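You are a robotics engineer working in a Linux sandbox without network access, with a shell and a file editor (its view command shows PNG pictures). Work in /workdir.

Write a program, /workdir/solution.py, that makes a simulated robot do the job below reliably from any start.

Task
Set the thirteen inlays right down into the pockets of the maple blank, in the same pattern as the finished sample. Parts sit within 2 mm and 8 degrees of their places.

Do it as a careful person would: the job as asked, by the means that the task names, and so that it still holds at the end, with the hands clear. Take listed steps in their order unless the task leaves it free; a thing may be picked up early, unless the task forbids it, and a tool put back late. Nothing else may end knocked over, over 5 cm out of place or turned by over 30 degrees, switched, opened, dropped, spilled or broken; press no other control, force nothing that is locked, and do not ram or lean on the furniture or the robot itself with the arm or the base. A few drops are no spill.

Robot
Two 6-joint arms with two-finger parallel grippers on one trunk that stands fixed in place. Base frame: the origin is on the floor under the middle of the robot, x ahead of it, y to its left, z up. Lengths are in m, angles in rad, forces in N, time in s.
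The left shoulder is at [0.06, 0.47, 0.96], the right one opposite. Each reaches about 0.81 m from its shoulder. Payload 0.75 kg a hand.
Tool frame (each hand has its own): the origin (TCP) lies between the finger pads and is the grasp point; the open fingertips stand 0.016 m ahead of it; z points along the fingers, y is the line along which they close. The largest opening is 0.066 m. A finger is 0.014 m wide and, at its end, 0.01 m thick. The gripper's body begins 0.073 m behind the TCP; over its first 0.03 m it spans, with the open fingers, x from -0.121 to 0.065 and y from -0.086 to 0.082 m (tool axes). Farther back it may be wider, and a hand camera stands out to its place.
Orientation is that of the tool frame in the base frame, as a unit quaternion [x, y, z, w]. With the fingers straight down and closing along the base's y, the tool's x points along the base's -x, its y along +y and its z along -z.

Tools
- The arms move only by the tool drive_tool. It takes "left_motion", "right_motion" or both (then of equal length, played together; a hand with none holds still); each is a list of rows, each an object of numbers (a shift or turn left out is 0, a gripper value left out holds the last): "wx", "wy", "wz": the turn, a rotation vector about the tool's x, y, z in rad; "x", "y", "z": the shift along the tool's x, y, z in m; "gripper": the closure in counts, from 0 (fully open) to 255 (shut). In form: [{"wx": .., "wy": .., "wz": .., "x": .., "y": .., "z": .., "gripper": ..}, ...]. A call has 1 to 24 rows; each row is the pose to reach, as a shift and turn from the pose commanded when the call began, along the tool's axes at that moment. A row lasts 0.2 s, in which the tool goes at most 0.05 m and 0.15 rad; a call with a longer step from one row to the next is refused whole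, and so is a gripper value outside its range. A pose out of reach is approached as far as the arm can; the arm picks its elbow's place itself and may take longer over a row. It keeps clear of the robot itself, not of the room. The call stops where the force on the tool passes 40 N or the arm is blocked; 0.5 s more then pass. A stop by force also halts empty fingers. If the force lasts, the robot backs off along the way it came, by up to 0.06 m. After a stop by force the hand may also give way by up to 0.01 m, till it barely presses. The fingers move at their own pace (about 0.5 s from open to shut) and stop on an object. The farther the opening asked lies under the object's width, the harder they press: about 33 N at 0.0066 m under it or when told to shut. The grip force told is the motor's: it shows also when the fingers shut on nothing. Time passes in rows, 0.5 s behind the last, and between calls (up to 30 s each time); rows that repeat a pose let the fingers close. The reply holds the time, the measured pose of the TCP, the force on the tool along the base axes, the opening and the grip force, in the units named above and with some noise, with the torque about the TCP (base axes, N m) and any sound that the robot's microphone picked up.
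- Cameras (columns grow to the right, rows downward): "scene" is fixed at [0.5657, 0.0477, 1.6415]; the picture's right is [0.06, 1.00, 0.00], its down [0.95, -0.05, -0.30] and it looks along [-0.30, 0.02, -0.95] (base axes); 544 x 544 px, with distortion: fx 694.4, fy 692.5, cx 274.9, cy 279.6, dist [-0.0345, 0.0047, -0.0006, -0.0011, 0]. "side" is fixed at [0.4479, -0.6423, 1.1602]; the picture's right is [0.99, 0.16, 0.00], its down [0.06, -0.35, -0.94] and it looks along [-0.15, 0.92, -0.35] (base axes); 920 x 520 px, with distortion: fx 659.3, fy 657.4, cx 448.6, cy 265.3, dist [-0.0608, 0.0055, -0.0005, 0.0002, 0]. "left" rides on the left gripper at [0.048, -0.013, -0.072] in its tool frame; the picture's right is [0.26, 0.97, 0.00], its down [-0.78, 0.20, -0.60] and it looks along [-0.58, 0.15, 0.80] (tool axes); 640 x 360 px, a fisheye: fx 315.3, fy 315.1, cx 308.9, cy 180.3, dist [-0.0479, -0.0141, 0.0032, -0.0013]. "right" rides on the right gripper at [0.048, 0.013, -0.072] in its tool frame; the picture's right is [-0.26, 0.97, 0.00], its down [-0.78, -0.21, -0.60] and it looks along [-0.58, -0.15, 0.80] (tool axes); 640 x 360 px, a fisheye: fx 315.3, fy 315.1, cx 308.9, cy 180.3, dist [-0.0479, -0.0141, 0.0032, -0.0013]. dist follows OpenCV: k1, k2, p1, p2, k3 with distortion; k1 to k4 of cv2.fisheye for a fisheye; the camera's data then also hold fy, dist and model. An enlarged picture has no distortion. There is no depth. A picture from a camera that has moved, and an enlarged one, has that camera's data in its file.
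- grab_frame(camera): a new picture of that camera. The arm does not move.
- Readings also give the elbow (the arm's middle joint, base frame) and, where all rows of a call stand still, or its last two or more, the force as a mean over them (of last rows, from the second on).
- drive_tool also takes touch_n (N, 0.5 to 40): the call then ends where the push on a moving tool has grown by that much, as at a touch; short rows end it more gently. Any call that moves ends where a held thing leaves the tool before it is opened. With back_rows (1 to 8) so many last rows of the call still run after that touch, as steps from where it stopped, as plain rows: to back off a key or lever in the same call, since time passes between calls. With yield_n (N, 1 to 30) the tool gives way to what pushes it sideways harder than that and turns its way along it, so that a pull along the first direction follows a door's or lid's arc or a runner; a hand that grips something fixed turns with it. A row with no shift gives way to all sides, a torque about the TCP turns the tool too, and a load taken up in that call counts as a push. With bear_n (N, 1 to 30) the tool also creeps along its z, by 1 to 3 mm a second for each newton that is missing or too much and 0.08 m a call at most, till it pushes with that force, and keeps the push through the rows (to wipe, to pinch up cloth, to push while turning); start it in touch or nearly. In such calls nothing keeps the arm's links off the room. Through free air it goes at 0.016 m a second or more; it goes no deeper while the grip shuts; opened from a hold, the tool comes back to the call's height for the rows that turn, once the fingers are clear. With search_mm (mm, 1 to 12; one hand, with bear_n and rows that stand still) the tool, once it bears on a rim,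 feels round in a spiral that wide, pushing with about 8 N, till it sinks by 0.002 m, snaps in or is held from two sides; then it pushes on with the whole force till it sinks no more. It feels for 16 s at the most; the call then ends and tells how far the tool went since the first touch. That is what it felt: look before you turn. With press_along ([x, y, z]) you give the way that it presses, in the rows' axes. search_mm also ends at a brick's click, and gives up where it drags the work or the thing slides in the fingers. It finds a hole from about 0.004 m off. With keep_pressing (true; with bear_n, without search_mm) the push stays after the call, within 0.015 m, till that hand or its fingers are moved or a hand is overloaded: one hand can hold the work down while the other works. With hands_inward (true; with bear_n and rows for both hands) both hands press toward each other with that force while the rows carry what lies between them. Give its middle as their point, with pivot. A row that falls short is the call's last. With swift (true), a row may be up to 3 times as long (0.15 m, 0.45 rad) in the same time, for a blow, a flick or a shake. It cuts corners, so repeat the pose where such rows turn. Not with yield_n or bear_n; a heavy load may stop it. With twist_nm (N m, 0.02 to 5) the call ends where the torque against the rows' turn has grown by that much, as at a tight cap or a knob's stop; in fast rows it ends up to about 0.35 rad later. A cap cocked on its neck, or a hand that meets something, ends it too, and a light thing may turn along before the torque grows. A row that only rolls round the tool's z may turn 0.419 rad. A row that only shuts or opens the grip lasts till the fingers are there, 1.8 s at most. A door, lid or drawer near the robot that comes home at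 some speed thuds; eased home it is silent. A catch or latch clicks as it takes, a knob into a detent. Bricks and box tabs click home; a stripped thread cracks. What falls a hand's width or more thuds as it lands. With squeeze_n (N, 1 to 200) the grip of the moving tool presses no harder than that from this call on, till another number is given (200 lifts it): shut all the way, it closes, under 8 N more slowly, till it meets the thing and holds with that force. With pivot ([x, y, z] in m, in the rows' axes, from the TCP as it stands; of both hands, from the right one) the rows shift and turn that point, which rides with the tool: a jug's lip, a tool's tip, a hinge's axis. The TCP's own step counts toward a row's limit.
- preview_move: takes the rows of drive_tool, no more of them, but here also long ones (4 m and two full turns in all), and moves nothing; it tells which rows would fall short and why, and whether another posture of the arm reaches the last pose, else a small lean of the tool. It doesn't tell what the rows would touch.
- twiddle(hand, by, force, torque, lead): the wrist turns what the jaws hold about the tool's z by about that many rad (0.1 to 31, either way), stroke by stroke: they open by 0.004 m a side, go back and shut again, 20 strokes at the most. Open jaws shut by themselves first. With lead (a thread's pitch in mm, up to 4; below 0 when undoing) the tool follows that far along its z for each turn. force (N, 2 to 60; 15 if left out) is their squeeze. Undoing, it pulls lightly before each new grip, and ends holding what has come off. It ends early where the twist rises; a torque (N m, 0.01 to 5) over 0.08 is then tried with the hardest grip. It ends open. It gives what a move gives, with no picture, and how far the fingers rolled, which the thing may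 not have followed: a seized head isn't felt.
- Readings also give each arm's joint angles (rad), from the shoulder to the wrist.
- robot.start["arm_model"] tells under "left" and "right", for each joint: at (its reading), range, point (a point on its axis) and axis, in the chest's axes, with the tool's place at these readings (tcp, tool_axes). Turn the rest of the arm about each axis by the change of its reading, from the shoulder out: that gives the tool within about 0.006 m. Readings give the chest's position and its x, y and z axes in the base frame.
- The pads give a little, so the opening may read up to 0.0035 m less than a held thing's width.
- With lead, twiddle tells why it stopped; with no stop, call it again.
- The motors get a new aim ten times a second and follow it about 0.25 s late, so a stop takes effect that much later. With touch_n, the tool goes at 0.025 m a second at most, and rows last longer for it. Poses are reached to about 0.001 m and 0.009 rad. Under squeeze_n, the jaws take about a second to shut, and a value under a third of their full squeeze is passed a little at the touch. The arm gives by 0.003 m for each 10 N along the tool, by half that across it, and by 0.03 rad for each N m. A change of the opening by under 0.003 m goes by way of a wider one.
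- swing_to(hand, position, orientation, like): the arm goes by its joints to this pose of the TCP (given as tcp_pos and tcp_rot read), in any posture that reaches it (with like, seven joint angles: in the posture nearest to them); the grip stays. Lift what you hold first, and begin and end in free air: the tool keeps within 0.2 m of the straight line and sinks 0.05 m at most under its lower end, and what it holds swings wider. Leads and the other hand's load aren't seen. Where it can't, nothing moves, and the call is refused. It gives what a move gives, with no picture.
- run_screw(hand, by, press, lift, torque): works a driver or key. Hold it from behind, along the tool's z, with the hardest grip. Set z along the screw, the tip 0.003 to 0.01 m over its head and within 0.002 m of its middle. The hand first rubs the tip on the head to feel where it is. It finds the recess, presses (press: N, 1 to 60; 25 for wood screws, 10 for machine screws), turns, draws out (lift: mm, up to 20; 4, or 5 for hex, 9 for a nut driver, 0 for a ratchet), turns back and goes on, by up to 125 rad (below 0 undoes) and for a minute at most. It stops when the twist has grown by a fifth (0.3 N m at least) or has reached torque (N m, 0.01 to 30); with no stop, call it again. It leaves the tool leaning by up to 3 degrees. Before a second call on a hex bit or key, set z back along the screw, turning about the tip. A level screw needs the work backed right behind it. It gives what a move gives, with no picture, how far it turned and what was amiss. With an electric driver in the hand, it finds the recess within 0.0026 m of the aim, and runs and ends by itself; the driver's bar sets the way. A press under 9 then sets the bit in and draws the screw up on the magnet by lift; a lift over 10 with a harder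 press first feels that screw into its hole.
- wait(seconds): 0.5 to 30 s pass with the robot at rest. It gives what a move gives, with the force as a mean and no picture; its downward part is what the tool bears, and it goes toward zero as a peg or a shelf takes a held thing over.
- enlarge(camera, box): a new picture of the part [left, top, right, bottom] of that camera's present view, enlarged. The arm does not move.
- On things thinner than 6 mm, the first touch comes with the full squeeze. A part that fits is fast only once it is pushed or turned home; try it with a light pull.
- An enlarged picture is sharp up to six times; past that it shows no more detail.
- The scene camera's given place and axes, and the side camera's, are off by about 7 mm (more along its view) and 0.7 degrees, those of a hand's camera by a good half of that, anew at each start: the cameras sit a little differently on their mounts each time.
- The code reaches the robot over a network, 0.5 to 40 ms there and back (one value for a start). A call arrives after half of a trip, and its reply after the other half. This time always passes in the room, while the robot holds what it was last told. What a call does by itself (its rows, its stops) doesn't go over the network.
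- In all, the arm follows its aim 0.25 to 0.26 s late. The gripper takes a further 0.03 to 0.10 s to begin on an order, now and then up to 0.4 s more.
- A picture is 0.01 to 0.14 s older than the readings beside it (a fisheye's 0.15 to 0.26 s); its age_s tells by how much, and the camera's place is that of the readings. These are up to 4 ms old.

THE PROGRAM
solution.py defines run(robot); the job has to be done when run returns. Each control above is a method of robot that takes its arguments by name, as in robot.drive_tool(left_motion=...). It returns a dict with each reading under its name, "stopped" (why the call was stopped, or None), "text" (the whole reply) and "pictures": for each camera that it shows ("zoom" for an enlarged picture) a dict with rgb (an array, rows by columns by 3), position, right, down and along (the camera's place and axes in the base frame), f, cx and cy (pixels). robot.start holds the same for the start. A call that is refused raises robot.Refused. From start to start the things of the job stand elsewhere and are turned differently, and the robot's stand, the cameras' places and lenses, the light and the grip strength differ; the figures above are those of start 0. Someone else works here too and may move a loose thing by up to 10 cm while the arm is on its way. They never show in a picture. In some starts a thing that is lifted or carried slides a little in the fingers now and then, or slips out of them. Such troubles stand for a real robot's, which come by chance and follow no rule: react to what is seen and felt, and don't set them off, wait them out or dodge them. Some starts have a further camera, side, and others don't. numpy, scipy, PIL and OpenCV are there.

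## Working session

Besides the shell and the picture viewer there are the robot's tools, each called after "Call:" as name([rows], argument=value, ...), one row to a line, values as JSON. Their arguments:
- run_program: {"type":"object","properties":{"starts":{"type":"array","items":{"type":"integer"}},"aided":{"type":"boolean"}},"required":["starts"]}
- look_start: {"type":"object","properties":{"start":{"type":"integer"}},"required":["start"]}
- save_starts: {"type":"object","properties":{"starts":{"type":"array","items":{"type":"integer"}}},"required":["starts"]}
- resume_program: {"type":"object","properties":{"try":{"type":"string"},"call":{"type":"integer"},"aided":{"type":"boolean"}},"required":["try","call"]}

Start 0 reads:
clock: 0.0
left_tcp_pos: [0.3086, 0.1742, 1.0594]
left_tcp_rot: [0.001, 1.0, 0.007, -0.007]
left_ft_force: [0.1, -0.2, -0.5]
left_ft_torque: [0.03, 0.03, -0.01]
left_opening: 0.0659
left_gripper_force: 0.0
left_joint angles: [0.873, 0.103, 0.0, 1.447, 0.002, 1.614, 0.869]
left_elbow: [0.1197, 0.4011, 1.2513]
right_tcp_pos: [0.2781, -0.0798, 1.0462]
right_tcp_rot: [-0.004, 1.0, -0.008, -0.006]
right_ft_force: [-1.3, -0.6, 0.2]
right_ft_torque: [-0.02, -0.02, 0.02]
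right_opening: 0.0661
right_gripper_force: 0.0
right_joint angles: [1.063, 0.326, 0.0, 1.176, 0.002, 1.66, 1.054]
right_elbow: [0.1323, -0.3383, 1.2281]
chest position: [-0.0008, -0.0005, 0.9594]
chest axes: [[1.0, 0.0, 0.0], [0.0, 1.0, 0.0], [0.0, 0.0, 1.0]]
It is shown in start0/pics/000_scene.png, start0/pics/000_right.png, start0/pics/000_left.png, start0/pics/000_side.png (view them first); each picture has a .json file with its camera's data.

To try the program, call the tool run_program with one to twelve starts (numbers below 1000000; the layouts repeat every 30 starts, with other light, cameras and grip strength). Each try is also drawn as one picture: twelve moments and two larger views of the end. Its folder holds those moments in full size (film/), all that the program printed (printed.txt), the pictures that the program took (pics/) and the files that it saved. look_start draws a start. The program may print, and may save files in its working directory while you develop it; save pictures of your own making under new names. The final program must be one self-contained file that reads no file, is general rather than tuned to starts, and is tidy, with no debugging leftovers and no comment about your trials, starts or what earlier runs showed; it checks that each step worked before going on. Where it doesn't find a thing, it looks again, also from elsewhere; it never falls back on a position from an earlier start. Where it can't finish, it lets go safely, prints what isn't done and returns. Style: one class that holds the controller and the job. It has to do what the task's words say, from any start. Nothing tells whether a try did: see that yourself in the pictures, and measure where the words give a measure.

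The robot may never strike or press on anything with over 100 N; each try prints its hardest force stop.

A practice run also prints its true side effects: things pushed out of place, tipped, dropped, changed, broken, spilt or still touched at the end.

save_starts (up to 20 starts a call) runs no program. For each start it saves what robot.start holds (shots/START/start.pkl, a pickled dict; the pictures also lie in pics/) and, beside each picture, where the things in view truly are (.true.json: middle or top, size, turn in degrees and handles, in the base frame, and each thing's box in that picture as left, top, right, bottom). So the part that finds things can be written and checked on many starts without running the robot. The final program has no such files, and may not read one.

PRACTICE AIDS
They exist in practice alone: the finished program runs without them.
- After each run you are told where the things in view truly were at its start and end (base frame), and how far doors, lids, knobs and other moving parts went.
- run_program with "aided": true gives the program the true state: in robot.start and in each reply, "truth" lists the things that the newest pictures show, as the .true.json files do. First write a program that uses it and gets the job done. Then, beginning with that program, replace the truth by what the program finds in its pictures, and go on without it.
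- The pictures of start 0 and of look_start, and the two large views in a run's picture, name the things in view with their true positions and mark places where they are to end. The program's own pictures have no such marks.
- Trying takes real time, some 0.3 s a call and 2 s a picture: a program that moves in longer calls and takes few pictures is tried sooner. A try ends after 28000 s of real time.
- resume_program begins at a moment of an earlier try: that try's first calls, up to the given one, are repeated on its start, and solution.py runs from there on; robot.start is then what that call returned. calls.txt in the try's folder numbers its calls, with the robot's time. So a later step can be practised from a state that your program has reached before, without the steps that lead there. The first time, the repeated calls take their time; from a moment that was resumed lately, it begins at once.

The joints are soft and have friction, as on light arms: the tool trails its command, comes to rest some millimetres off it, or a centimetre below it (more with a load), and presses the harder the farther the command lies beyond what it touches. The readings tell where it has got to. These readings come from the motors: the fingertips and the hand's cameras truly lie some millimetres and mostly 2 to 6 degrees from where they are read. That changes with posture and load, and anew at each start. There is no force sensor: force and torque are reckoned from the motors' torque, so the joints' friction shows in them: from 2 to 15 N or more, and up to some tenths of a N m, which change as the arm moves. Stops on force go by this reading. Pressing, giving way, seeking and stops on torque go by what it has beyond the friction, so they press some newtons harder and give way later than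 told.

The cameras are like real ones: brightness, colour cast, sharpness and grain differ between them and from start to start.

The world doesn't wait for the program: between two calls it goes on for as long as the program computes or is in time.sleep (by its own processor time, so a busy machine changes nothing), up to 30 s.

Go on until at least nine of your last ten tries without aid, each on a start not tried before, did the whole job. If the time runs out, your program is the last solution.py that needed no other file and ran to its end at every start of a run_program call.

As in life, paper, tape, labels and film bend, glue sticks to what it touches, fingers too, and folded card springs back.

```bash
cd /workdir; ls -laR . | head -60; nproc; free -g; python3 -c "import cv2, scipy, numpy, sys; print(cv2.__version__, scipy.__version__, numpy.__version__, sys.version)"
```

```text
.:
total 16
drwxr-xr-x  4 agent agent 4096 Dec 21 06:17 .
drwxr-xr-x 22 root  root  4096 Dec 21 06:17 ..
drwxr-xr-x  2 agent agent 4096 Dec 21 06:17 pics
drwxr-xr-x  3 agent agent 4096 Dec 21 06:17 start0

./pics:
total 8
drwxr-xr-x 2 agent agent 4096 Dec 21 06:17 .
drwxr-xr-x 4 agent agent 4096 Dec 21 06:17 ..

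./start0:
total 12
drwxr-xr-x 3 agent agent 4096 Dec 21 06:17 .
drwxr-xr-x 4 agent agent 4096 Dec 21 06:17 ..
drwxr-xr-x 2 agent agent 4096 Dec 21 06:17 pics

./start0/pics:
total 1600
drwxr-xr-x 2 agent agent   4096 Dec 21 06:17 .
drwxr-xr-x 3 agent agent   4096 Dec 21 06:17 ..
-rw-r--r-- 1 agent agent    276 Jan  1  1970 000_left.json
-rw-r--r-- 1 agent agent 322978 Jan  1  1970 000_left.png
-rw-r--r-- 1 agent agent    279 Jan  1  1970 000_right.json
-rw-r--r-- 1 agent agent 307309 Jan  1  1970 000_right.png
-rw-r--r-- 1 agent agent    277 Jan  1  1970 000_scene.json
-rw-r--r-- 1 agent agent 388233 Jan  1  1970 000_scene.png
-rw-r--r-- 1 agent agent    277 Jan  1  1970 000_side.json
-rw-r--r-- 1 agent agent 586270 Jan  1  1970 000_side.png
2
               total        used        free      shared  buff/cache   available
Mem:               3           0           3           0           0           3
Swap:              0           0           0
4.12.0 1.16.1 2.3.5 3.13.15 (main, Aug  5 2026, 12:25:43) [GCC 15.3.0]
```

View /workdir/start0/pics/000_scene.png

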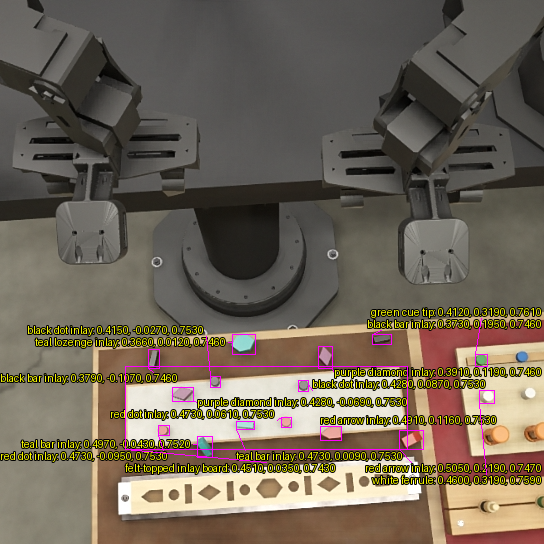

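View /workdir/start0/pics/000_right.png

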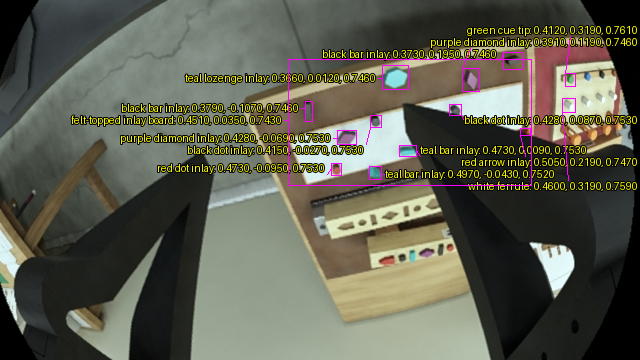

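View /workdir/start0/pics/000_left.png

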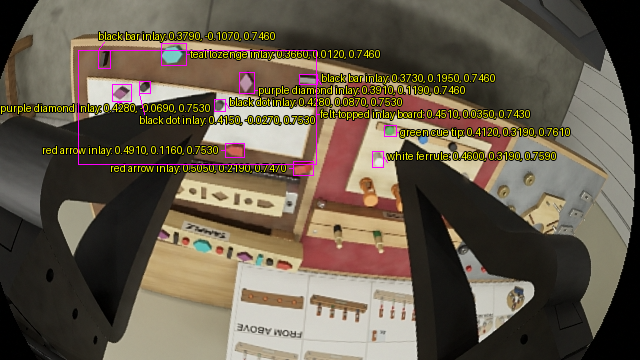

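View /workdir/start0/pics/000_side.png

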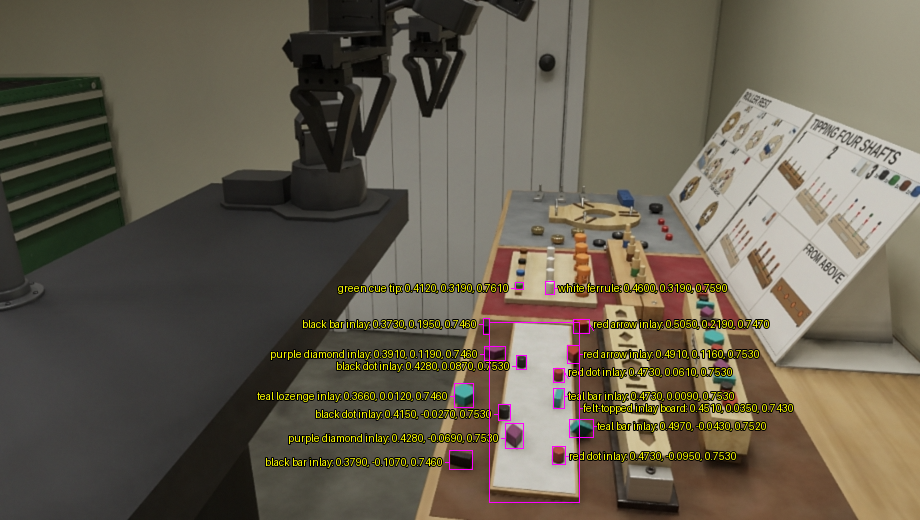

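Call:
save_starts(starts=[0,1,2,3,4,5,6,7,8,9,10,11,12,13,14,15,16,17,18,19])

```text
shots/0: start.pkl, pics/000_scene.true.json, pics/000_right.true.json, pics/000_left.true.json, pics/000_side.true.json
shots/1: start.pkl, pics/000_scene.true.json, pics/000_right.true.json, pics/000_left.true.json, pics/000_side.true.json
shots/2: start.pkl, pics/000_scene.true.json, pics/000_right.true.json, pics/000_left.true.json, pics/000_side.true.json
shots/3: start.pkl, pics/000_scene.true.json, pics/000_right.true.json, pics/000_left.true.json, pics/000_side.true.json
shots/4: start.pkl, pics/000_scene.true.json, pics/000_right.true.json, pics/000_left.true.json, pics/000_side.true.json
shots/5: start.pkl, pics/000_scene.true.json, pics/000_right.true.json, pics/000_left.true.json, pics/000_side.true.json
shots/6: start.pkl, pics/000_scene.true.json, pics/000_right.true.json, pics/000_left.true.json, pics/000_side.true.json
shots/7: start.pkl, pics/000_scene.true.json, pics/000_right.true.json, pics/000_left.true.json, pics/000_side.true.json
shots/8: start.pkl, pics/000_scene.true.json, pics/000_right.true.json, pics/000_left.true.json, pics/000_side.true.json
shots/9: start.pkl, pics/000_scene.true.json, pics/000_right.true.json, pics/000_left.true.json, pics/000_side.true.json
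shots/10: start.pkl, pics/000_scene.true.json, pics/000_right.true.json, pics/000_left.true.json, pics/000_side.true.json
shots/11: start.pkl, pics/000_scene.true.json, pics/000_right.true.json, pics/000_left.true.json, pics/000_side.true.json
shots/12: start.pkl, pics/000_scene.true.json, pics/000_right.true.json, pics/000_left.true.json, pics/000_side.true.json
shots/13: start.pkl, pics/000_scene.true.json, pics/000_right.true.json, pics/000_left.true.json, pics/000_side.true.json
shots/14: start.pkl, pics/000_scene.true.json, pics/000_right.true.json, pics/000_left.true.json, pics/000_side.true.json
shots/15: start.pkl, pics/000_scene.true.json, pics/000_right.true.json, pics/000_left.true.json, pics/000_side.true.json
shots/16: start.pkl, pics/000_scene.true.json, pics/000_right.true.json, pics/000_left.true.json, pics/000_side.true.json
shots/17: start.pkl, pics/000_scene.true.json, pics/000_right.true.json, pics/000_left.true.json, pics/000_side.true.json
shots/18: start.pkl, pics/000_scene.true.json, pics/000_right.true.json, pics/000_left.true.json, pics/000_side.true.json
shots/19: start.pkl, pics/000_scene.true.json, pics/000_right.true.json, pics/000_left.true.json, pics/000_side.true.json
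```

```bash
cd /workdir; cat start0/pics/*.json; ls -R shots | head -40
```

```text
{"position": [0.2621, 0.1597, 1.1309], "right": [-0.2546, 0.9669, 0.0186], "down": [0.7845, 0.1953, 0.5886], "along": [0.5654, 0.1645, -0.8082], "f": 315.3, "cx": 308.9, "cy": 180.3, "fy": 315.1, "dist": [-0.0479, -0.0141, 0.0032, -0.0013], "model": "fisheye", "age_s": 0.158}{"position": [0.2301, -0.0652, 1.1183], "right": [0.2492, 0.9683, -0.0204], "down": [0.7845, -0.1894, 0.5904], "along": [0.5678, -0.1631, -0.8068], "f": 315.3, "cx": 308.9, "cy": 180.3, "fy": 315.1, "dist": [-0.0479, -0.0141, 0.0032, -0.0013], "model": "fisheye", "age_s": 0.209}{"position": [0.5657, 0.0477, 1.6415], "right": [0.0553, 0.9985, 0.0], "down": [0.9517, -0.0527, -0.3023], "along": [-0.3019, 0.0167, -0.9532], "f": 694.4, "cx": 274.9, "cy": 279.6, "fy": 692.5, "dist": [-0.0345, 0.0047, -0.0006, -0.0011, 0], "model": "radial", "age_s": 0.077}{"position": [0.4479, -0.6423, 1.1602], "right": [0.9879, 0.1554, 0.0], "down": [0.0551, -0.3499, -0.9352], "along": [-0.1453, 0.9238, -0.3542], "f": 659.3, "cx": 448.6, "cy": 265.3, "fy": 657.4, "dist": [-0.0608, 0.0055, -0.0005, 0.0002, 0], "model": "radial", "age_s": 0.052}shots:
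0
1
10
11
12
13
14
15
16
17
18
19
2
3
4
5
6
7
8
9

shots/0:
pics
start.pkl

shots/0/pics:
000_left.json
000_left.png
000_left.true.json
000_right.json
000_right.png
000_right.true.json
000_scene.json
000_scene.png
000_scene.true.json
000_side.json
000_side.png
000_side.true.json
```

```bash
cd /workdir; cat shots/0/pics/000_scene.true.json; echo; cat shots/0/pics/000_side.true.json; echo; python3 -c "
import pickle
d=pickle.load(open('shots/0/start.pkl','rb'))
for k,v in d.items():
    if k=='pictures':
        for c,p in v.items(): print(c,{a:(b if a!='rgb' else b.shape) for a,b in p.items()})
    else: print(k,':',v)
"
```

```text
{"time_s": 0.0, "things": [{"name": "red arrow inlay", "centre": [0.491, 0.116, 0.753], "size": [0.026, 0.014, 0.013], "yaw": -89.0, "tilt": 0, "foot_top_z": [0.747, 0.76], "box": [320, 426, 341, 440]}, {"name": "black dot inlay", "centre": [0.428, 0.087, 0.753], "size": [0.012, 0.012, 0.013], "yaw": 86.0, "tilt": 0, "foot_top_z": [0.747, 0.76], "box": [298, 380, 308, 391]}, {"name": "teal bar inlay", "centre": [0.497, -0.043, 0.752], "size": [0.008, 0.022, 0.013], "yaw": 112.0, "tilt": 37, "foot_top_z": [0.739, 0.764], "box": [197, 436, 212, 457]}, {"name": "purple diamond inlay", "centre": [0.428, -0.069, 0.753], "size": [0.028, 0.018, 0.013], "yaw": 100.0, "tilt": 0, "foot_top_z": [0.747, 0.76], "box": [172, 387, 193, 401]}, {"name": "black bar inlay", "centre": [0.373, 0.195, 0.746], "size": [0.008, 0.022, 0.013], "yaw": 6.0, "tilt": 0, "foot_top_z": [0.74, 0.753], "box": [372, 334, 391, 344]}, {"name": "red dot inlay", "centre": [0.473, 0.061, 0.753], "size": [0.012, 0.012, 0.013], "yaw": 91.0, "tilt": 0, "foot_top_z": [0.747, 0.76], "box": [281, 417, 291, 427]}, {"name": "teal lozenge inlay", "centre": [0.366, 0.012, 0.746], "size": [0.032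, 0.022, 0.013], "yaw": -81.0, "tilt": 0, "foot_top_z": [0.74, 0.753], "box": [232, 334, 255, 354]}, {"name": "red dot inlay", "centre": [0.473, -0.095, 0.753], "size": [0.012, 0.012, 0.013], "yaw": 82.0, "tilt": 0, "foot_top_z": [0.747, 0.76], "box": [158, 425, 169, 435]}, {"name": "black bar inlay", "centre": [0.379, -0.107, 0.746], "size": [0.008, 0.022, 0.013], "yaw": 77.0, "tilt": 0, "foot_top_z": [0.74, 0.753], "box": [148, 349, 159, 368]}, {"name": "purple diamond inlay", "centre": [0.391, 0.119, 0.746], "size": [0.028, 0.018, 0.013], "yaw": -174.0, "tilt": 0, "foot_top_z": [0.74, 0.753], "box": [318, 346, 332, 368]}, {"name": "teal bar inlay", "centre": [0.473, 0.009, 0.753], "size": [0.008, 0.022, 0.013], "yaw": -10.0, "tilt": 0, "foot_top_z": [0.747, 0.76], "box": [236, 421, 254, 429]}, {"name": "black dot inlay", "centre": [0.415, -0.027, 0.753], "size": [0.012, 0.012, 0.013], "yaw": 159.0, "tilt": 0, "foot_top_z": [0.747, 0.76], "box": [210, 376, 220, 387]}, {"name": "red arrow inlay", "centre": [0.505, 0.219, 0.747], "size": [0.026, 0.014, 0.013], "yaw": 112.0, "tilt": 90, "foot_top_z": [0.74, 0.754], "box": [399, 430, 423, 449]}, {"name": "green cue tip", "centre": [0.412, 0.319, 0.761], "size": [0.014, 0.014, 0.008], "yaw": -90.0, "tilt": 0, "foot_top_z": [0.757, 0.765], "box": [475, 354, 487, 366]}, {"name": "white ferrule", "centre": [0.46, 0.319, 0.759], "size": [0.013, 0.013, 0.019], "yaw": -90.0, "tilt": 0, "foot_top_z": [0.75, 0.769], "box": [479, 390, 494, 403]}, {"name": "felt-topped inlay board", "centre": [0.451, 0.035, 0.743], "size": [0.36, 0.082, 0.007], "yaw": -90.0, "tilt": 0, "foot_top_z": [0.74, 0.747], "box": [125, 366, 407, 449]}]}
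{"time_s": 0.0, "things": [{"name": "red arrow inlay", "centre": [0.491, 0.116, 0.753], "size": [0.026, 0.014, 0.013], "yaw": -89.0, "tilt": 0, "foot_top_z": [0.747, 0.76], "box": [567, 345, 579, 363]}, {"name": "black dot inlay", "centre": [0.428, 0.087, 0.753], "size": [0.012, 0.012, 0.013], "yaw": 86.0, "tilt": 0, "foot_top_z": [0.747, 0.76], "box": [516, 355, 526, 369]}, {"name": "teal bar inlay", "centre": [0.497, -0.043, 0.752], "size": [0.008, 0.022, 0.013], "yaw": 112.0, "tilt": 37, "foot_top_z": [0.739, 0.764], "box": [569, 419, 593, 437]}, {"name": "purple diamond inlay", "centre": [0.428, -0.069, 0.753], "size": [0.028, 0.018, 0.013], "yaw": 100.0, "tilt": 0, "foot_top_z": [0.747, 0.76], "box": [505, 423, 523, 448]}, {"name": "black bar inlay", "centre": [0.373, 0.195, 0.746], "size": [0.008, 0.022, 0.013], "yaw": 6.0, "tilt": 0, "foot_top_z": [0.74, 0.753], "box": [483, 318, 489, 334]}, {"name": "red dot inlay", "centre": [0.473, 0.061, 0.753], "size": [0.012, 0.012, 0.013], "yaw": 91.0, "tilt": 0, "foot_top_z": [0.747, 0.76], "box": [553, 368, 564, 382]}, {"name": "teal lozenge inlay", "centre": [0.366, 0.012, 0.746], "size": [0.032, 0.022, 0.013], "yaw": -81.0, "tilt": 0, "foot_top_z": [0.74, 0.753], "box": [454, 383, 473, 407]}, {"name": "red dot inlay", "centre": [0.473, -0.095, 0.753], "size": [0.012, 0.012, 0.013], "yaw": 82.0, "tilt": 0, "foot_top_z": [0.747, 0.76], "box": [552, 446, 565, 464]}, {"name": "black bar inlay", "centre": [0.379, -0.107, 0.746], "size": [0.008, 0.022, 0.013], "yaw": 77.0, "tilt": 0, "foot_top_z": [0.74, 0.753], "box": [449, 450, 472, 469]}, {"name": "purple diamond inlay", "centre": [0.391, 0.119, 0.746], "size": [0.028, 0.018, 0.013], "yaw": -174.0, "tilt": 0, "foot_top_z": [0.74, 0.753], "box": [484, 346, 505, 360]}, {"name":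 "teal bar inlay", "centre": [0.473, 0.009, 0.753], "size": [0.008, 0.022, 0.013], "yaw": -10.0, "tilt": 0, "foot_top_z": [0.747, 0.76], "box": [553, 388, 564, 408]}, {"name": "black dot inlay", "centre": [0.415, -0.027, 0.753], "size": [0.012, 0.012, 0.013], "yaw": 159.0, "tilt": 0, "foot_top_z": [0.747, 0.76], "box": [498, 404, 510, 420]}, {"name": "red arrow inlay", "centre": [0.505, 0.219, 0.747], "size": [0.026, 0.014, 0.013], "yaw": 112.0, "tilt": 90, "foot_top_z": [0.74, 0.754], "box": [573, 319, 589, 333]}, {"name": "green cue tip", "centre": [0.412, 0.319, 0.761], "size": [0.014, 0.014, 0.008], "yaw": -90.0, "tilt": 0, "foot_top_z": [0.757, 0.765], "box": [515, 282, 523, 289]}, {"name": "white ferrule", "centre": [0.46, 0.319, 0.759], "size": [0.013, 0.013, 0.019], "yaw": -90.0, "tilt": 0, "foot_top_z": [0.75, 0.769], "box": [545, 281, 554, 294]}, {"name": "felt-topped inlay board", "centre": [0.451, 0.035, 0.743], "size": [0.36, 0.082, 0.007], "yaw": -90.0, "tilt": 0, "foot_top_z": [0.74, 0.747], "box": [489, 322, 579, 502]}]}
stopped : None
text : clock: 0.0
left_tcp_pos: [0.3086, 0.1742, 1.0594]
left_tcp_rot: [0.001, 1.0, 0.007, -0.007]
left_ft_force: [0.1, -0.2, -0.5]
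left_ft_torque: [0.03, 0.03, -0.01]
left_opening: 0.0659
left_gripper_force: 0.0
left_joint angles: [0.873, 0.103, 0.0, 1.447, 0.002, 1.614, 0.869]
left_elbow: [0.1197, 0.4011, 1.2513]
right_tcp_pos: [0.2781, -0.0798, 1.0462]
right_tcp_rot: [-0.004, 1.0, -0.008, -0.006]
right_ft_force: [-1.3, -0.6, 0.2]
right_ft_torque: [-0.02, -0.02, 0.02]
right_opening: 0.0661
right_gripper_force: 0.0
right_joint angles: [1.063, 0.326, 0.0, 1.176, 0.002, 1.66, 1.054]
right_elbow: [0.1323, -0.3383, 1.2281]
chest position: [-0.0008, -0.0005, 0.9594]
chest axes: [[1.0, 0.0, 0.0], [0.0, 1.0, 0.0], [0.0, 0.0, 1.0]]
clock : 0.0
left_tcp_pos : [0.3086, 0.1742, 1.0594]
left_tcp_rot : [0.001, 1.0, 0.007, -0.007]
left_ft_force : [0.1, -0.2, -0.5]
left_ft_torque : [0.03, 0.03, -0.01]
left_opening : 0.0659
left_gripper_force : 0.0
left_joint angles : [0.873, 0.103, 0.0, 1.447, 0.002, 1.614, 0.869]
left_elbow : [0.1197, 0.4011, 1.2513]
right_tcp_pos : [0.2781, -0.0798, 1.0462]
right_tcp_rot : [-0.004, 1.0, -0.008, -0.006]
right_ft_force : [-1.3, -0.6, 0.2]
right_ft_torque : [-0.02, -0.02, 0.02]
right_opening : 0.0661
right_gripper_force : 0.0
right_joint angles : [1.063, 0.326, 0.0, 1.176, 0.002, 1.66, 1.054]
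right_elbow : [0.1323, -0.3383, 1.2281]
chest position : [-0.0008, -0.0005, 0.9594]
chest axes : [[1.0, 0.0, 0.0], [0.0, 1.0, 0.0], [0.0, 0.0, 1.0]]
scene {'position': array([0.5657, 0.0477, 1.6415]), 'right': array([0.0553, 0.9985, 0.    ]), 'down': array([ 0.9517, -0.0527, -0.3023]), 'along': array([-0.3019,  0.0167, -0.9532]), 'f': 694.4, 'cx': 274.9, 'cy': 279.6, 'fy': 692.5, 'dist': array([-0.0345,  0.0047, -0.0006, -0.0011,  0.    ]), 'model': 'radial', 'age_s': 0.077, 'rgb': (544, 544, 3)}
right {'position': array([ 0.2301, -0.0652,  1.1183]), 'right': array([ 0.2492,  0.9683, -0.0204]), 'down': array([ 0.7845, -0.1894,  0.5904]), 'along': array([ 0.5678, -0.1631, -0.8068]), 'f': 315.3, 'cx': 308.9, 'cy': 180.3, 'fy': 315.1, 'dist': array([-0.0479, -0.0141,  0.0032, -0.0013]), 'model': 'fisheye', 'age_s': 0.209, 'rgb': (360, 640, 3)}
left {'position': array([0.2621, 0.1597, 1.1309]), 'right': array([-0.2546,  0.9669,  0.0186]), 'down': array([0.7845, 0.1953, 0.5886]), 'along': array([ 0.5654,  0.1645, -0.8082]), 'f': 315.3, 'cx': 308.9, 'cy': 180.3, 'fy': 315.1, 'dist': array([-0.0479, -0.0141,  0.0032, -0.0013]), 'model': 'fisheye', 'age_s': 0.158, 'rgb': (360, 640, 3)}
side {'position': array([ 0.4479, -0.6423,  1.1602]), 'right': array([0.9879, 0.1554, 0.    ]), 'down': array([ 0.0551, -0.3499, -0.9352]), 'along': array([-0.1453,  0.9238, -0.3542]), 'f': 659.3, 'cx': 448.6, 'cy': 265.3, 'fy': 657.4, 'dist': array([-0.0608,  0.0055, -0.0005,  0.0002,  0.    ]), 'model': 'radial', 'age_s': 0.052, 'rgb': (520, 920, 3)}
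```

```bash
cd /workdir; python3 -c "
import cv2,numpy as np
for n,(a,b) in enumerate([(0,12),(12,20)]):
    ims=[cv2.imread(f'shots/{i}/pics/000_scene.png') for i in range(a,b)]
    print([i.shape for i in ims])
    ims=[cv2.resize(i,(480,480)) for i in ims]
    rows=[np.hstack(ims[i:i+4]) for i in range(0,len(ims),4)]
    cv2.imwrite(f'pics/m{n}.png',np.vstack(rows))
"
```

```text
[(544, 544, 3), (544, 544, 3), (544, 544, 3), (544, 544, 3), (544, 544, 3), (544, 544, 3), (544, 544, 3), (544, 544, 3), (544, 544, 3), (544, 544, 3), (544, 544, 3), (544, 544, 3)]
[(544, 544, 3), (544, 544, 3), (544, 544, 3), (544, 544, 3), (544, 544, 3), (544, 544, 3), (544, 544, 3), (544, 544, 3)]
```

View /workdir/pics/m0.png

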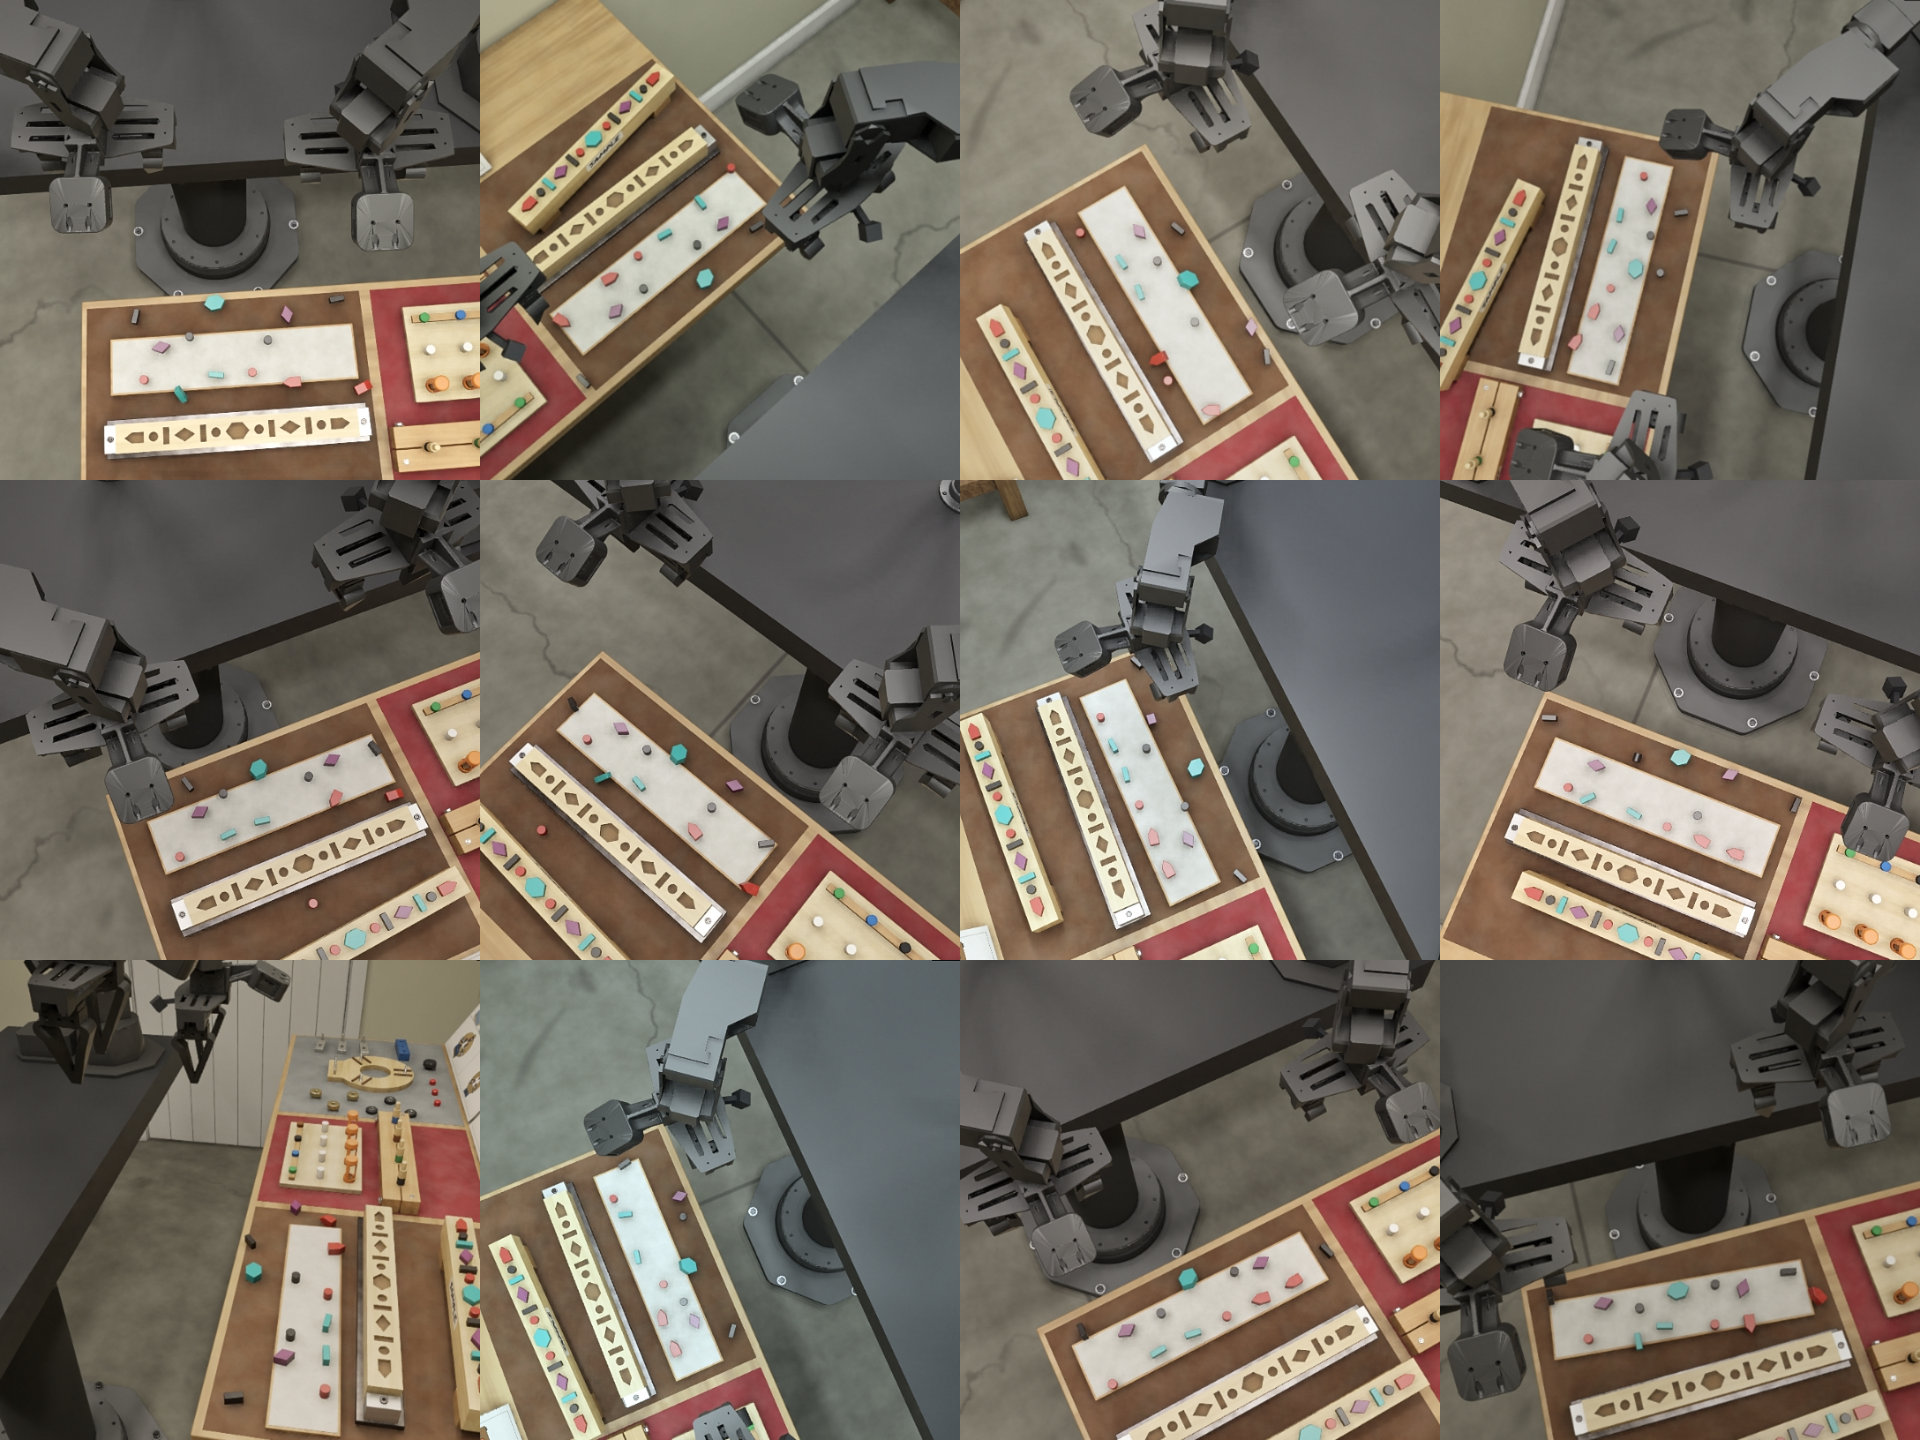

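```bash
cd /workdir; python3 -c "
import pickle,json
d=pickle.load(open('shots/0/start.pkl','rb'))
print(d.keys())
print(d.get('arm_model'))
import glob
for s in range(20):
    T={}
    for c in ['scene','side','left','right']:
        try:
            for t in json.load(open(f'shots/{s}/pics/000_{c}.true.json'))['things']:
                T[(t['name'],tuple(t['centre']))]=t
        except FileNotFoundError: pass
    d=pickle.load(open(f'shots/{s}/start.pkl','rb'))
    inl=[t for t in T.values() if t['name'].endswith('inlay')]
    b=[t for t in T.values() if 'board' in t['name']]
    print(s,len(inl),[ (x['centre'],x['yaw']) for x in b],'chest',d['chest position'],[(t['name'][:-6],t['tilt'],t['foot_top_z']) for t in inl if t['tilt']], set(t['name'] for t in T.values() if 'inlay' not in t['name']))
"
```

```text
dict_keys(['stopped', 'text', 'clock', 'left_tcp_pos', 'left_tcp_rot', 'left_ft_force', 'left_ft_torque', 'left_opening', 'left_gripper_force', 'left_joint angles', 'left_elbow', 'right_tcp_pos', 'right_tcp_rot', 'right_ft_force', 'right_ft_torque', 'right_opening', 'right_gripper_force', 'right_joint angles', 'right_elbow', 'chest position', 'chest axes', 'pictures'])
None
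0 13 [([0.451, 0.035, 0.743], -90.0)] chest [-0.0008, -0.0005, 0.9594] [('teal bar', 37, [0.739, 0.764]), ('red arrow', 90, [0.74, 0.754])] {'white ferrule', 'green cue tip'}
1 13 [] chest [0.0007, 0.0008, 0.9604] [] {'white ferrule', 'green cue tip', 'orange tip clamp'}
2 13 [([0.451, -0.015, 0.743], -90.0)] chest [-0.0003, -0.0001, 0.9613] [('red arrow', 25, [0.739, 0.762]), ('teal lozenge', 30, [0.737, 0.767])] {'pocketed maple blank', 'green cue tip'}
3 13 [] chest [0.0001, 0.0005, 0.9603] [] {'white ferrule', 'blue cue tip', 'green cue tip'}
4 13 [([0.401, 0.035, 0.743], -90.0)] chest [-0.0001, -0.0011, 0.9605] [('teal lozenge', 21, [0.737, 0.763]), ('red arrow', 90, [0.74, 0.754])] {'pocketed maple blank', 'green cue tip'}
5 13 [] chest [0.0002, -0.0004, 0.9602] [('teal bar', 32, [0.739, 0.762]), ('teal lozenge', 23, [0.737, 0.764]), ('black bar', 26, [0.74, 0.762]), ('red arrow', 28, [0.74, 0.764])] {'white ferrule', 'blue cue tip', 'green cue tip'}
6 13 [] chest [-0.0001, -0.0004, 0.9587] [('purple diamond', 90, [0.732, 0.763])] {'orange tip clamp'}
7 13 [] chest [0.001, 0.0002, 0.9609] [('black dot', 90, [0.738, 0.754])] {'white ferrule', 'blue cue tip', 'green cue tip'}
8 13 [] chest [-0.0005, -0.0008, 0.9598] [('red arrow', 90, [0.74, 0.754])] {'white ferrule', 'blue cue tip', 'green cue tip'}
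9 13 [] chest [-0.0013, 0.0001, 0.9602] [('teal lozenge', 27, [0.737, 0.766])] {'green cue tip', 'white ferrule', 'orange tip clamp'}
10 13 [] chest [-0.0008, 0.0001, 0.9603] [('teal lozenge', 22, [0.738, 0.763]), ('black bar', 24, [0.74, 0.76])] {'white ferrule', 'blue cue tip', 'green cue tip'}
11 13 [([0.393, -0.128, 0.743], -95.0)] chest [0.0006, 0.0007, 0.96] [('black bar', 37, [0.739, 0.764]), ('red arrow', 23, [0.74, 0.762])] {'pocketed maple blank', 'green cue tip'}
12 13 [] chest [-0.0013, -0.0006, 0.9603] [] {'white ferrule', 'green cue tip', 'orange tip clamp'}
13 13 [([0.446, -0.091, 0.743], -95.0)] chest [0.0001, 0.0, 0.9604] [('purple diamond', 28, [0.738, 0.765])] {'white ferrule', 'green cue tip'}
14 13 [([0.503, 0.048, 0.743], -89.0)] chest [0.0011, 0.0007, 0.959] [('teal bar', 90, [0.74, 0.748]), ('purple diamond', 90, [0.732, 0.763])] {'pocketed maple blank', 'green cue tip'}
15 13 [([0.384, 0.046, 0.743], -89.0)] chest [-0.0006, -0.0009, 0.9602] [('black dot', 90, [0.737, 0.755]), ('teal bar', 90, [0.74, 0.748]), ('purple diamond', 90, [0.732, 0.763]), ('black bar', 21, [0.74, 0.76]), ('purple diamond', 90, [0.732, 0.763])] {'pocketed maple blank', 'green cue tip'}
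16 13 [] chest [0.0007, -0.0012, 0.9589] [('black dot', 90, [0.738, 0.754])] {'white ferrule', 'blue cue tip', 'green cue tip'}
17 13 [([0.401, -0.065, 0.743], -90.0)] chest [0.0006, 0.0015, 0.9604] [('red dot', 90, [0.738, 0.754])] {'pocketed maple blank', 'green cue tip'}
18 13 [] chest [-0.0001, -0.0004, 0.961] [('red arrow', 90, [0.74, 0.754])] {'white ferrule', 'green cue tip', 'orange tip clamp'}
19 13 [([0.455, 0.093, 0.743], -90.0)] chest [0.0007, 0.0001, 0.9612] [] {'pocketed maple blank', 'green cue tip'}
```

View /workdir/pics/m1.png

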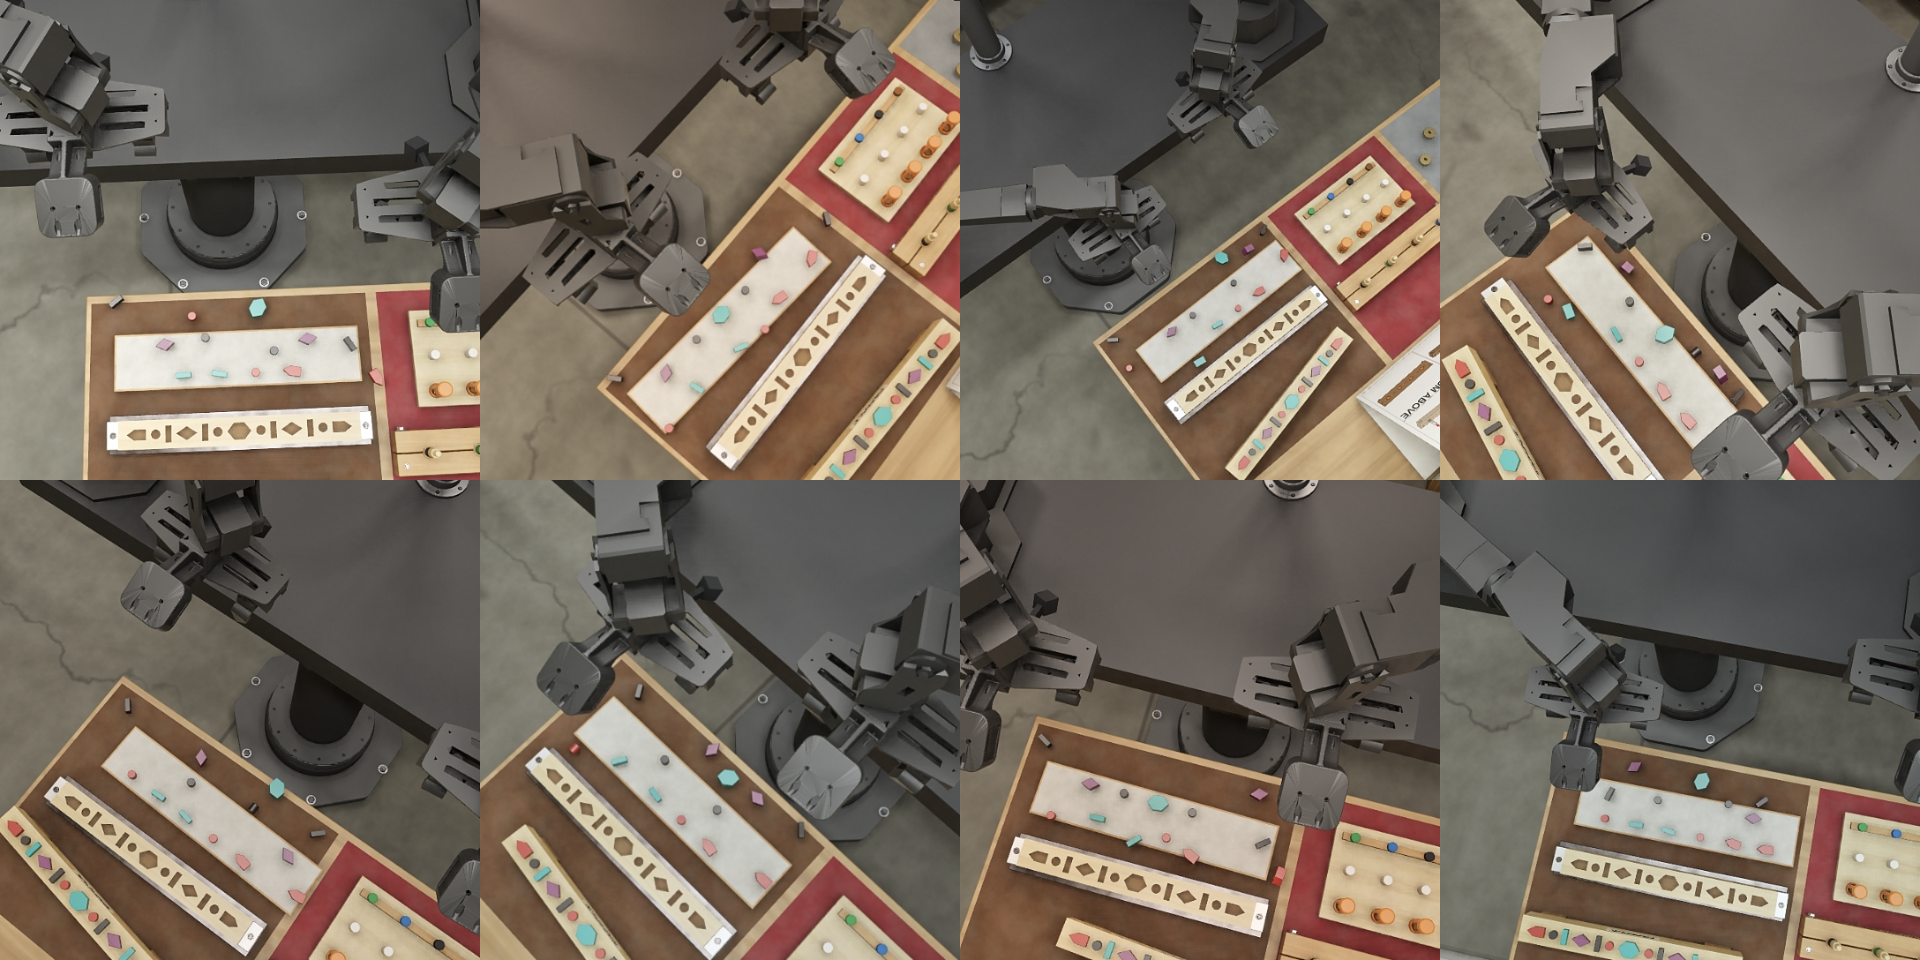

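Call:
save_starts(starts=[20,21,22,23,24,25,26,27,28,29])

```text
shots/20: start.pkl, pics/000_scene.true.json, pics/000_right.true.json, pics/000_left.true.json, pics/000_side.true.json
shots/21: start.pkl, pics/000_scene.true.json, pics/000_right.true.json, pics/000_left.true.json, pics/000_side.true.json
shots/22: start.pkl, pics/000_scene.true.json, pics/000_right.true.json, pics/000_left.true.json, pics/000_side.true.json
shots/23: start.pkl, pics/000_scene.true.json, pics/000_right.true.json, pics/000_left.true.json, pics/000_side.true.json
shots/24: start.pkl, pics/000_scene.true.json, pics/000_right.true.json, pics/000_left.true.json, pics/000_side.true.json
shots/25: start.pkl, pics/000_scene.true.json, pics/000_right.true.json, pics/000_left.true.json, pics/000_side.true.json
shots/26: start.pkl, pics/000_scene.true.json, pics/000_right.true.json, pics/000_left.true.json, pics/000_side.true.json
shots/27: start.pkl, pics/000_scene.true.json, pics/000_right.true.json, pics/000_left.true.json, pics/000_side.true.json
shots/28: start.pkl, pics/000_scene.true.json, pics/000_right.true.json, pics/000_left.true.json, pics/000_side.true.json
shots/29: start.pkl, pics/000_scene.true.json, pics/000_right.true.json, pics/000_left.true.json, pics/000_side.true.json
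```

```bash
cd /workdir; python3 -c "
import cv2,numpy as np
ims=[cv2.imread(f'shots/{i}/pics/000_scene.png') for i in range(20,30)]
ims=[cv2.resize(i,(480,480)) for i in ims]+[np.zeros((480,480,3),np.uint8)]*2
rows=[np.hstack(ims[i:i+4]) for i in range(0,len(ims),4)]
cv2.imwrite(f'pics/m2.png',np.vstack(rows))
import pickle,json
for s in range(30):
    T={}
    for c in ['scene','side','left','right']:
        try:
            for t in json.load(open(f'shots/{s}/pics/000_{c}.true.json'))['things']:
                T[(t['name'],tuple(t['centre']))]=t
        except FileNotFoundError: pass
    d=pickle.load(open(f'shots/{s}/start.pkl','rb'))
    inl=[t for t in T.values() if t['name'].endswith('inlay')]
    b=[t for t in T.values() if 'blank' in t['name'] or 'sample' in t['name']]
    P=np.array([t['centre'] for t in inl])
    print(s,len(inl),P.min(0),P.max(0),np.round(d['pictures']['scene']['position'],2),d['pictures']['scene']['f'],np.round(d['pictures']['side']['position'],2),[(x['name'],x['centre'],x['size'],x['yaw'],x['foot_top_z']) for x in b])
    if s>=20: print('    ',[(t['name'][:-6],t['tilt'],t['foot_top_z']) for t in inl if t['tilt']])
"
```

```text
0 13 [ 0.366 -0.107  0.746] [0.505 0.219 0.753] [0.57 0.05 1.64] 694.4 [ 0.45 -0.64  1.16] []
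1 13 [ 0.381 -0.14   0.746] [0.49  0.236 0.753] [0.17 0.16 1.64] 708.0 [0.81 0.61 1.06] []
2 13 [ 0.363 -0.164  0.746] [0.503 0.152 0.753] [0.47 0.12 1.64] 708.0 [0.82 0.46 1.22] [('pocketed maple blank', [0.553, -0.015, 0.764], [0.37, 0.054, 0.048], -90.0, [0.74, 0.788])]
3 13 [ 0.437 -0.112  0.746] [0.548 0.194 0.753] [0.39 0.17 1.64] 653.7 [0.41 0.77 1.1 ] []
4 13 [ 0.331 -0.117  0.746] [0.554 0.206 0.753] [ 0.57 -0.08  1.61] 677.3 [ 0.74 -0.54  1.1 ] [('pocketed maple blank', [0.503, 0.035, 0.764], [0.37, 0.054, 0.048], -90.0, [0.74, 0.788])]
5 13 [ 0.385 -0.253  0.746] [0.61  0.121 0.753] [0.59 0.16 1.62] 706.0 [ 0.74 -0.7   1.07] []
6 13 [ 0.332 -0.161  0.746] [0.439 0.22  0.753] [0.44 0.29 1.66] 708.0 [ 0.62 -0.57  1.12] []
7 13 [ 0.418 -0.214  0.746] [0.527 0.175 0.753] [0.51 0.03 1.64] 680.9 [ 0.8  -0.54  1.22] []
8 13 [ 0.416 -0.241  0.746] [0.545 0.13  0.753] [ 0.51 -0.65  1.33] 670.5 [0.74 0.57 1.1 ] []
9 13 [ 0.372 -0.192  0.746] [0.473 0.127 0.753] [0.39 0.06 1.66] 635.9 [ 0.33 -0.7   1.07] []
10 13 [ 0.434 -0.133  0.746] [0.518 0.223 0.753] [ 0.65 -0.05  1.6 ] 708.0 [ 0.85 -0.49  1.03] []
11 13 [ 0.331 -0.299  0.751] [0.441 0.057 0.753] [ 0.59 -0.17  1.6 ] 708.0 [ 0.34 -0.82  1.13] [('pocketed maple blank', [0.503, -0.115, 0.764], [0.37, 0.054, 0.048], -90.0, [0.74, 0.788])]
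12 13 [ 0.36  -0.143  0.746] [0.488 0.236 0.753] [0.54 0.05 1.66] 708.0 [0.2  0.73 1.21] []
13 13 [ 0.362 -0.262  0.746] [0.487 0.135 0.753] [ 0.49 -0.18  1.64] 668.0 [ 0.63 -0.7   1.18] []
14 13 [ 0.422 -0.163  0.744] [0.559 0.22  0.753] [ 0.67 -0.14  1.96] 708.0 [0.12 0.7  1.06] [('pocketed maple blank', [0.603, 0.035, 0.764], [0.37, 0.054, 0.048], -90.0, [0.74, 0.788])]
15 13 [ 0.327 -0.119  0.744] [0.451 0.197 0.753] [0.47 0.24 1.61] 676.3 [ 0.65 -0.52  1.15] [('pocketed maple blank', [0.503, 0.035, 0.764], [0.37, 0.054, 0.048], -90.0, [0.74, 0.788])]
16 13 [ 0.359 -0.197  0.746] [0.477 0.18  0.753] [0.53 0.14 1.63] 679.8 [ 0.47 -0.67  1.14] []
17 13 [ 0.316 -0.226  0.746] [0.456 0.097 0.753] [0.48 0.09 1.62] 708.0 [0.75 0.43 1.21] [('pocketed maple blank', [0.503, -0.065, 0.764], [0.37, 0.054, 0.048], -90.0, [0.74, 0.788])]
18 13 [ 0.283 -0.262  0.746] [0.396 0.126 0.753] [0.46 0.03 1.65] 708.0 [ 0.64 -0.65  1.21] []
19 13 [ 0.386 -0.038  0.746] [0.478 0.223 0.753] [0.48 0.1  1.65] 616.0 [0.12 0.75 1.2 ] [('pocketed maple blank', [0.553, 0.085, 0.764], [0.37, 0.054, 0.048], -90.0, [0.74, 0.788])]
20 13 [ 0.321 -0.176  0.746] [0.456 0.189 0.753] [0.5  0.03 1.62] 685.7 [ 0.67 -0.6   1.05] []
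     [('purple diamond', 90, [0.732, 0.763]), ('red dot', 90, [0.738, 0.754])]
21 13 [ 0.313 -0.213  0.746] [0.455 0.187 0.753] [ 0.49 -0.11  1.63] 692.7 [ 0.77 -0.48  1.22] []
     []
22 13 [ 0.409 -0.152  0.746] [0.548 0.216 0.753] [0.64 0.16 1.61] 650.8 [ 0.68 -0.63  1.07] [('pocketed maple blank', [0.603, 0.035, 0.764], [0.37, 0.054, 0.048], -90.0, [0.74, 0.788])]
     [('black bar', 29, [0.739, 0.761])]
23 13 [ 0.323 -0.063  0.746] [0.438 0.278 0.753] [0.53 0.27 1.61] 637.9 [0.56 0.82 1.05] []
     [('red arrow', 19, [0.739, 0.76])]
24 13 [ 0.409 -0.247  0.746] [0.553 0.098 0.753] [ 0.65 -0.12  1.6 ] 688.7 [ 0.83 -0.59  1.15] []
     [('red arrow', 90, [0.74, 0.754]), ('purple diamond', 90, [0.732, 0.763])]
25 13 [ 0.366 -0.313  0.746] [0.509 0.087 0.753] [ 0.44 -0.21  1.66] 680.9 [0.52 0.6  1.07] []
     [('red dot', 90, [0.738, 0.754]), ('red arrow', 31, [0.739, 0.766])]
26 13 [ 0.277 -0.202  0.746] [0.39  0.175 0.753] [ 0.06 -0.2   1.61] 668.0 [ 0.47 -0.68  1.06] [('pocketed maple blank', [0.453, -0.015, 0.764], [0.37, 0.054, 0.048], -90.0, [0.74, 0.788])]
     [('red arrow', 34, [0.739, 0.764])]
27 13 [ 0.38  -0.32   0.746] [0.493 0.083 0.753] [ 0.53 -0.34  1.99] 708.0 [ 0.58 -0.81  1.09] []
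     [('black dot', 90, [0.738, 0.754]), ('red arrow', 90, [0.74, 0.754])]
28 13 [ 0.431 -0.264  0.746] [0.546 0.129 0.753] [ 0.67 -0.12  1.63] 708.0 [0.15 0.64 1.05] [('pocketed maple blank', [0.603, -0.065, 0.764], [0.37, 0.054, 0.048], -90.0, [0.74, 0.788])]
     []
29 13 [ 0.365 -0.17   0.746] [0.505 0.197 0.753] [0.48 0.27 1.63] 599.7 [ 0.75 -0.51  1.16] []
     []
```

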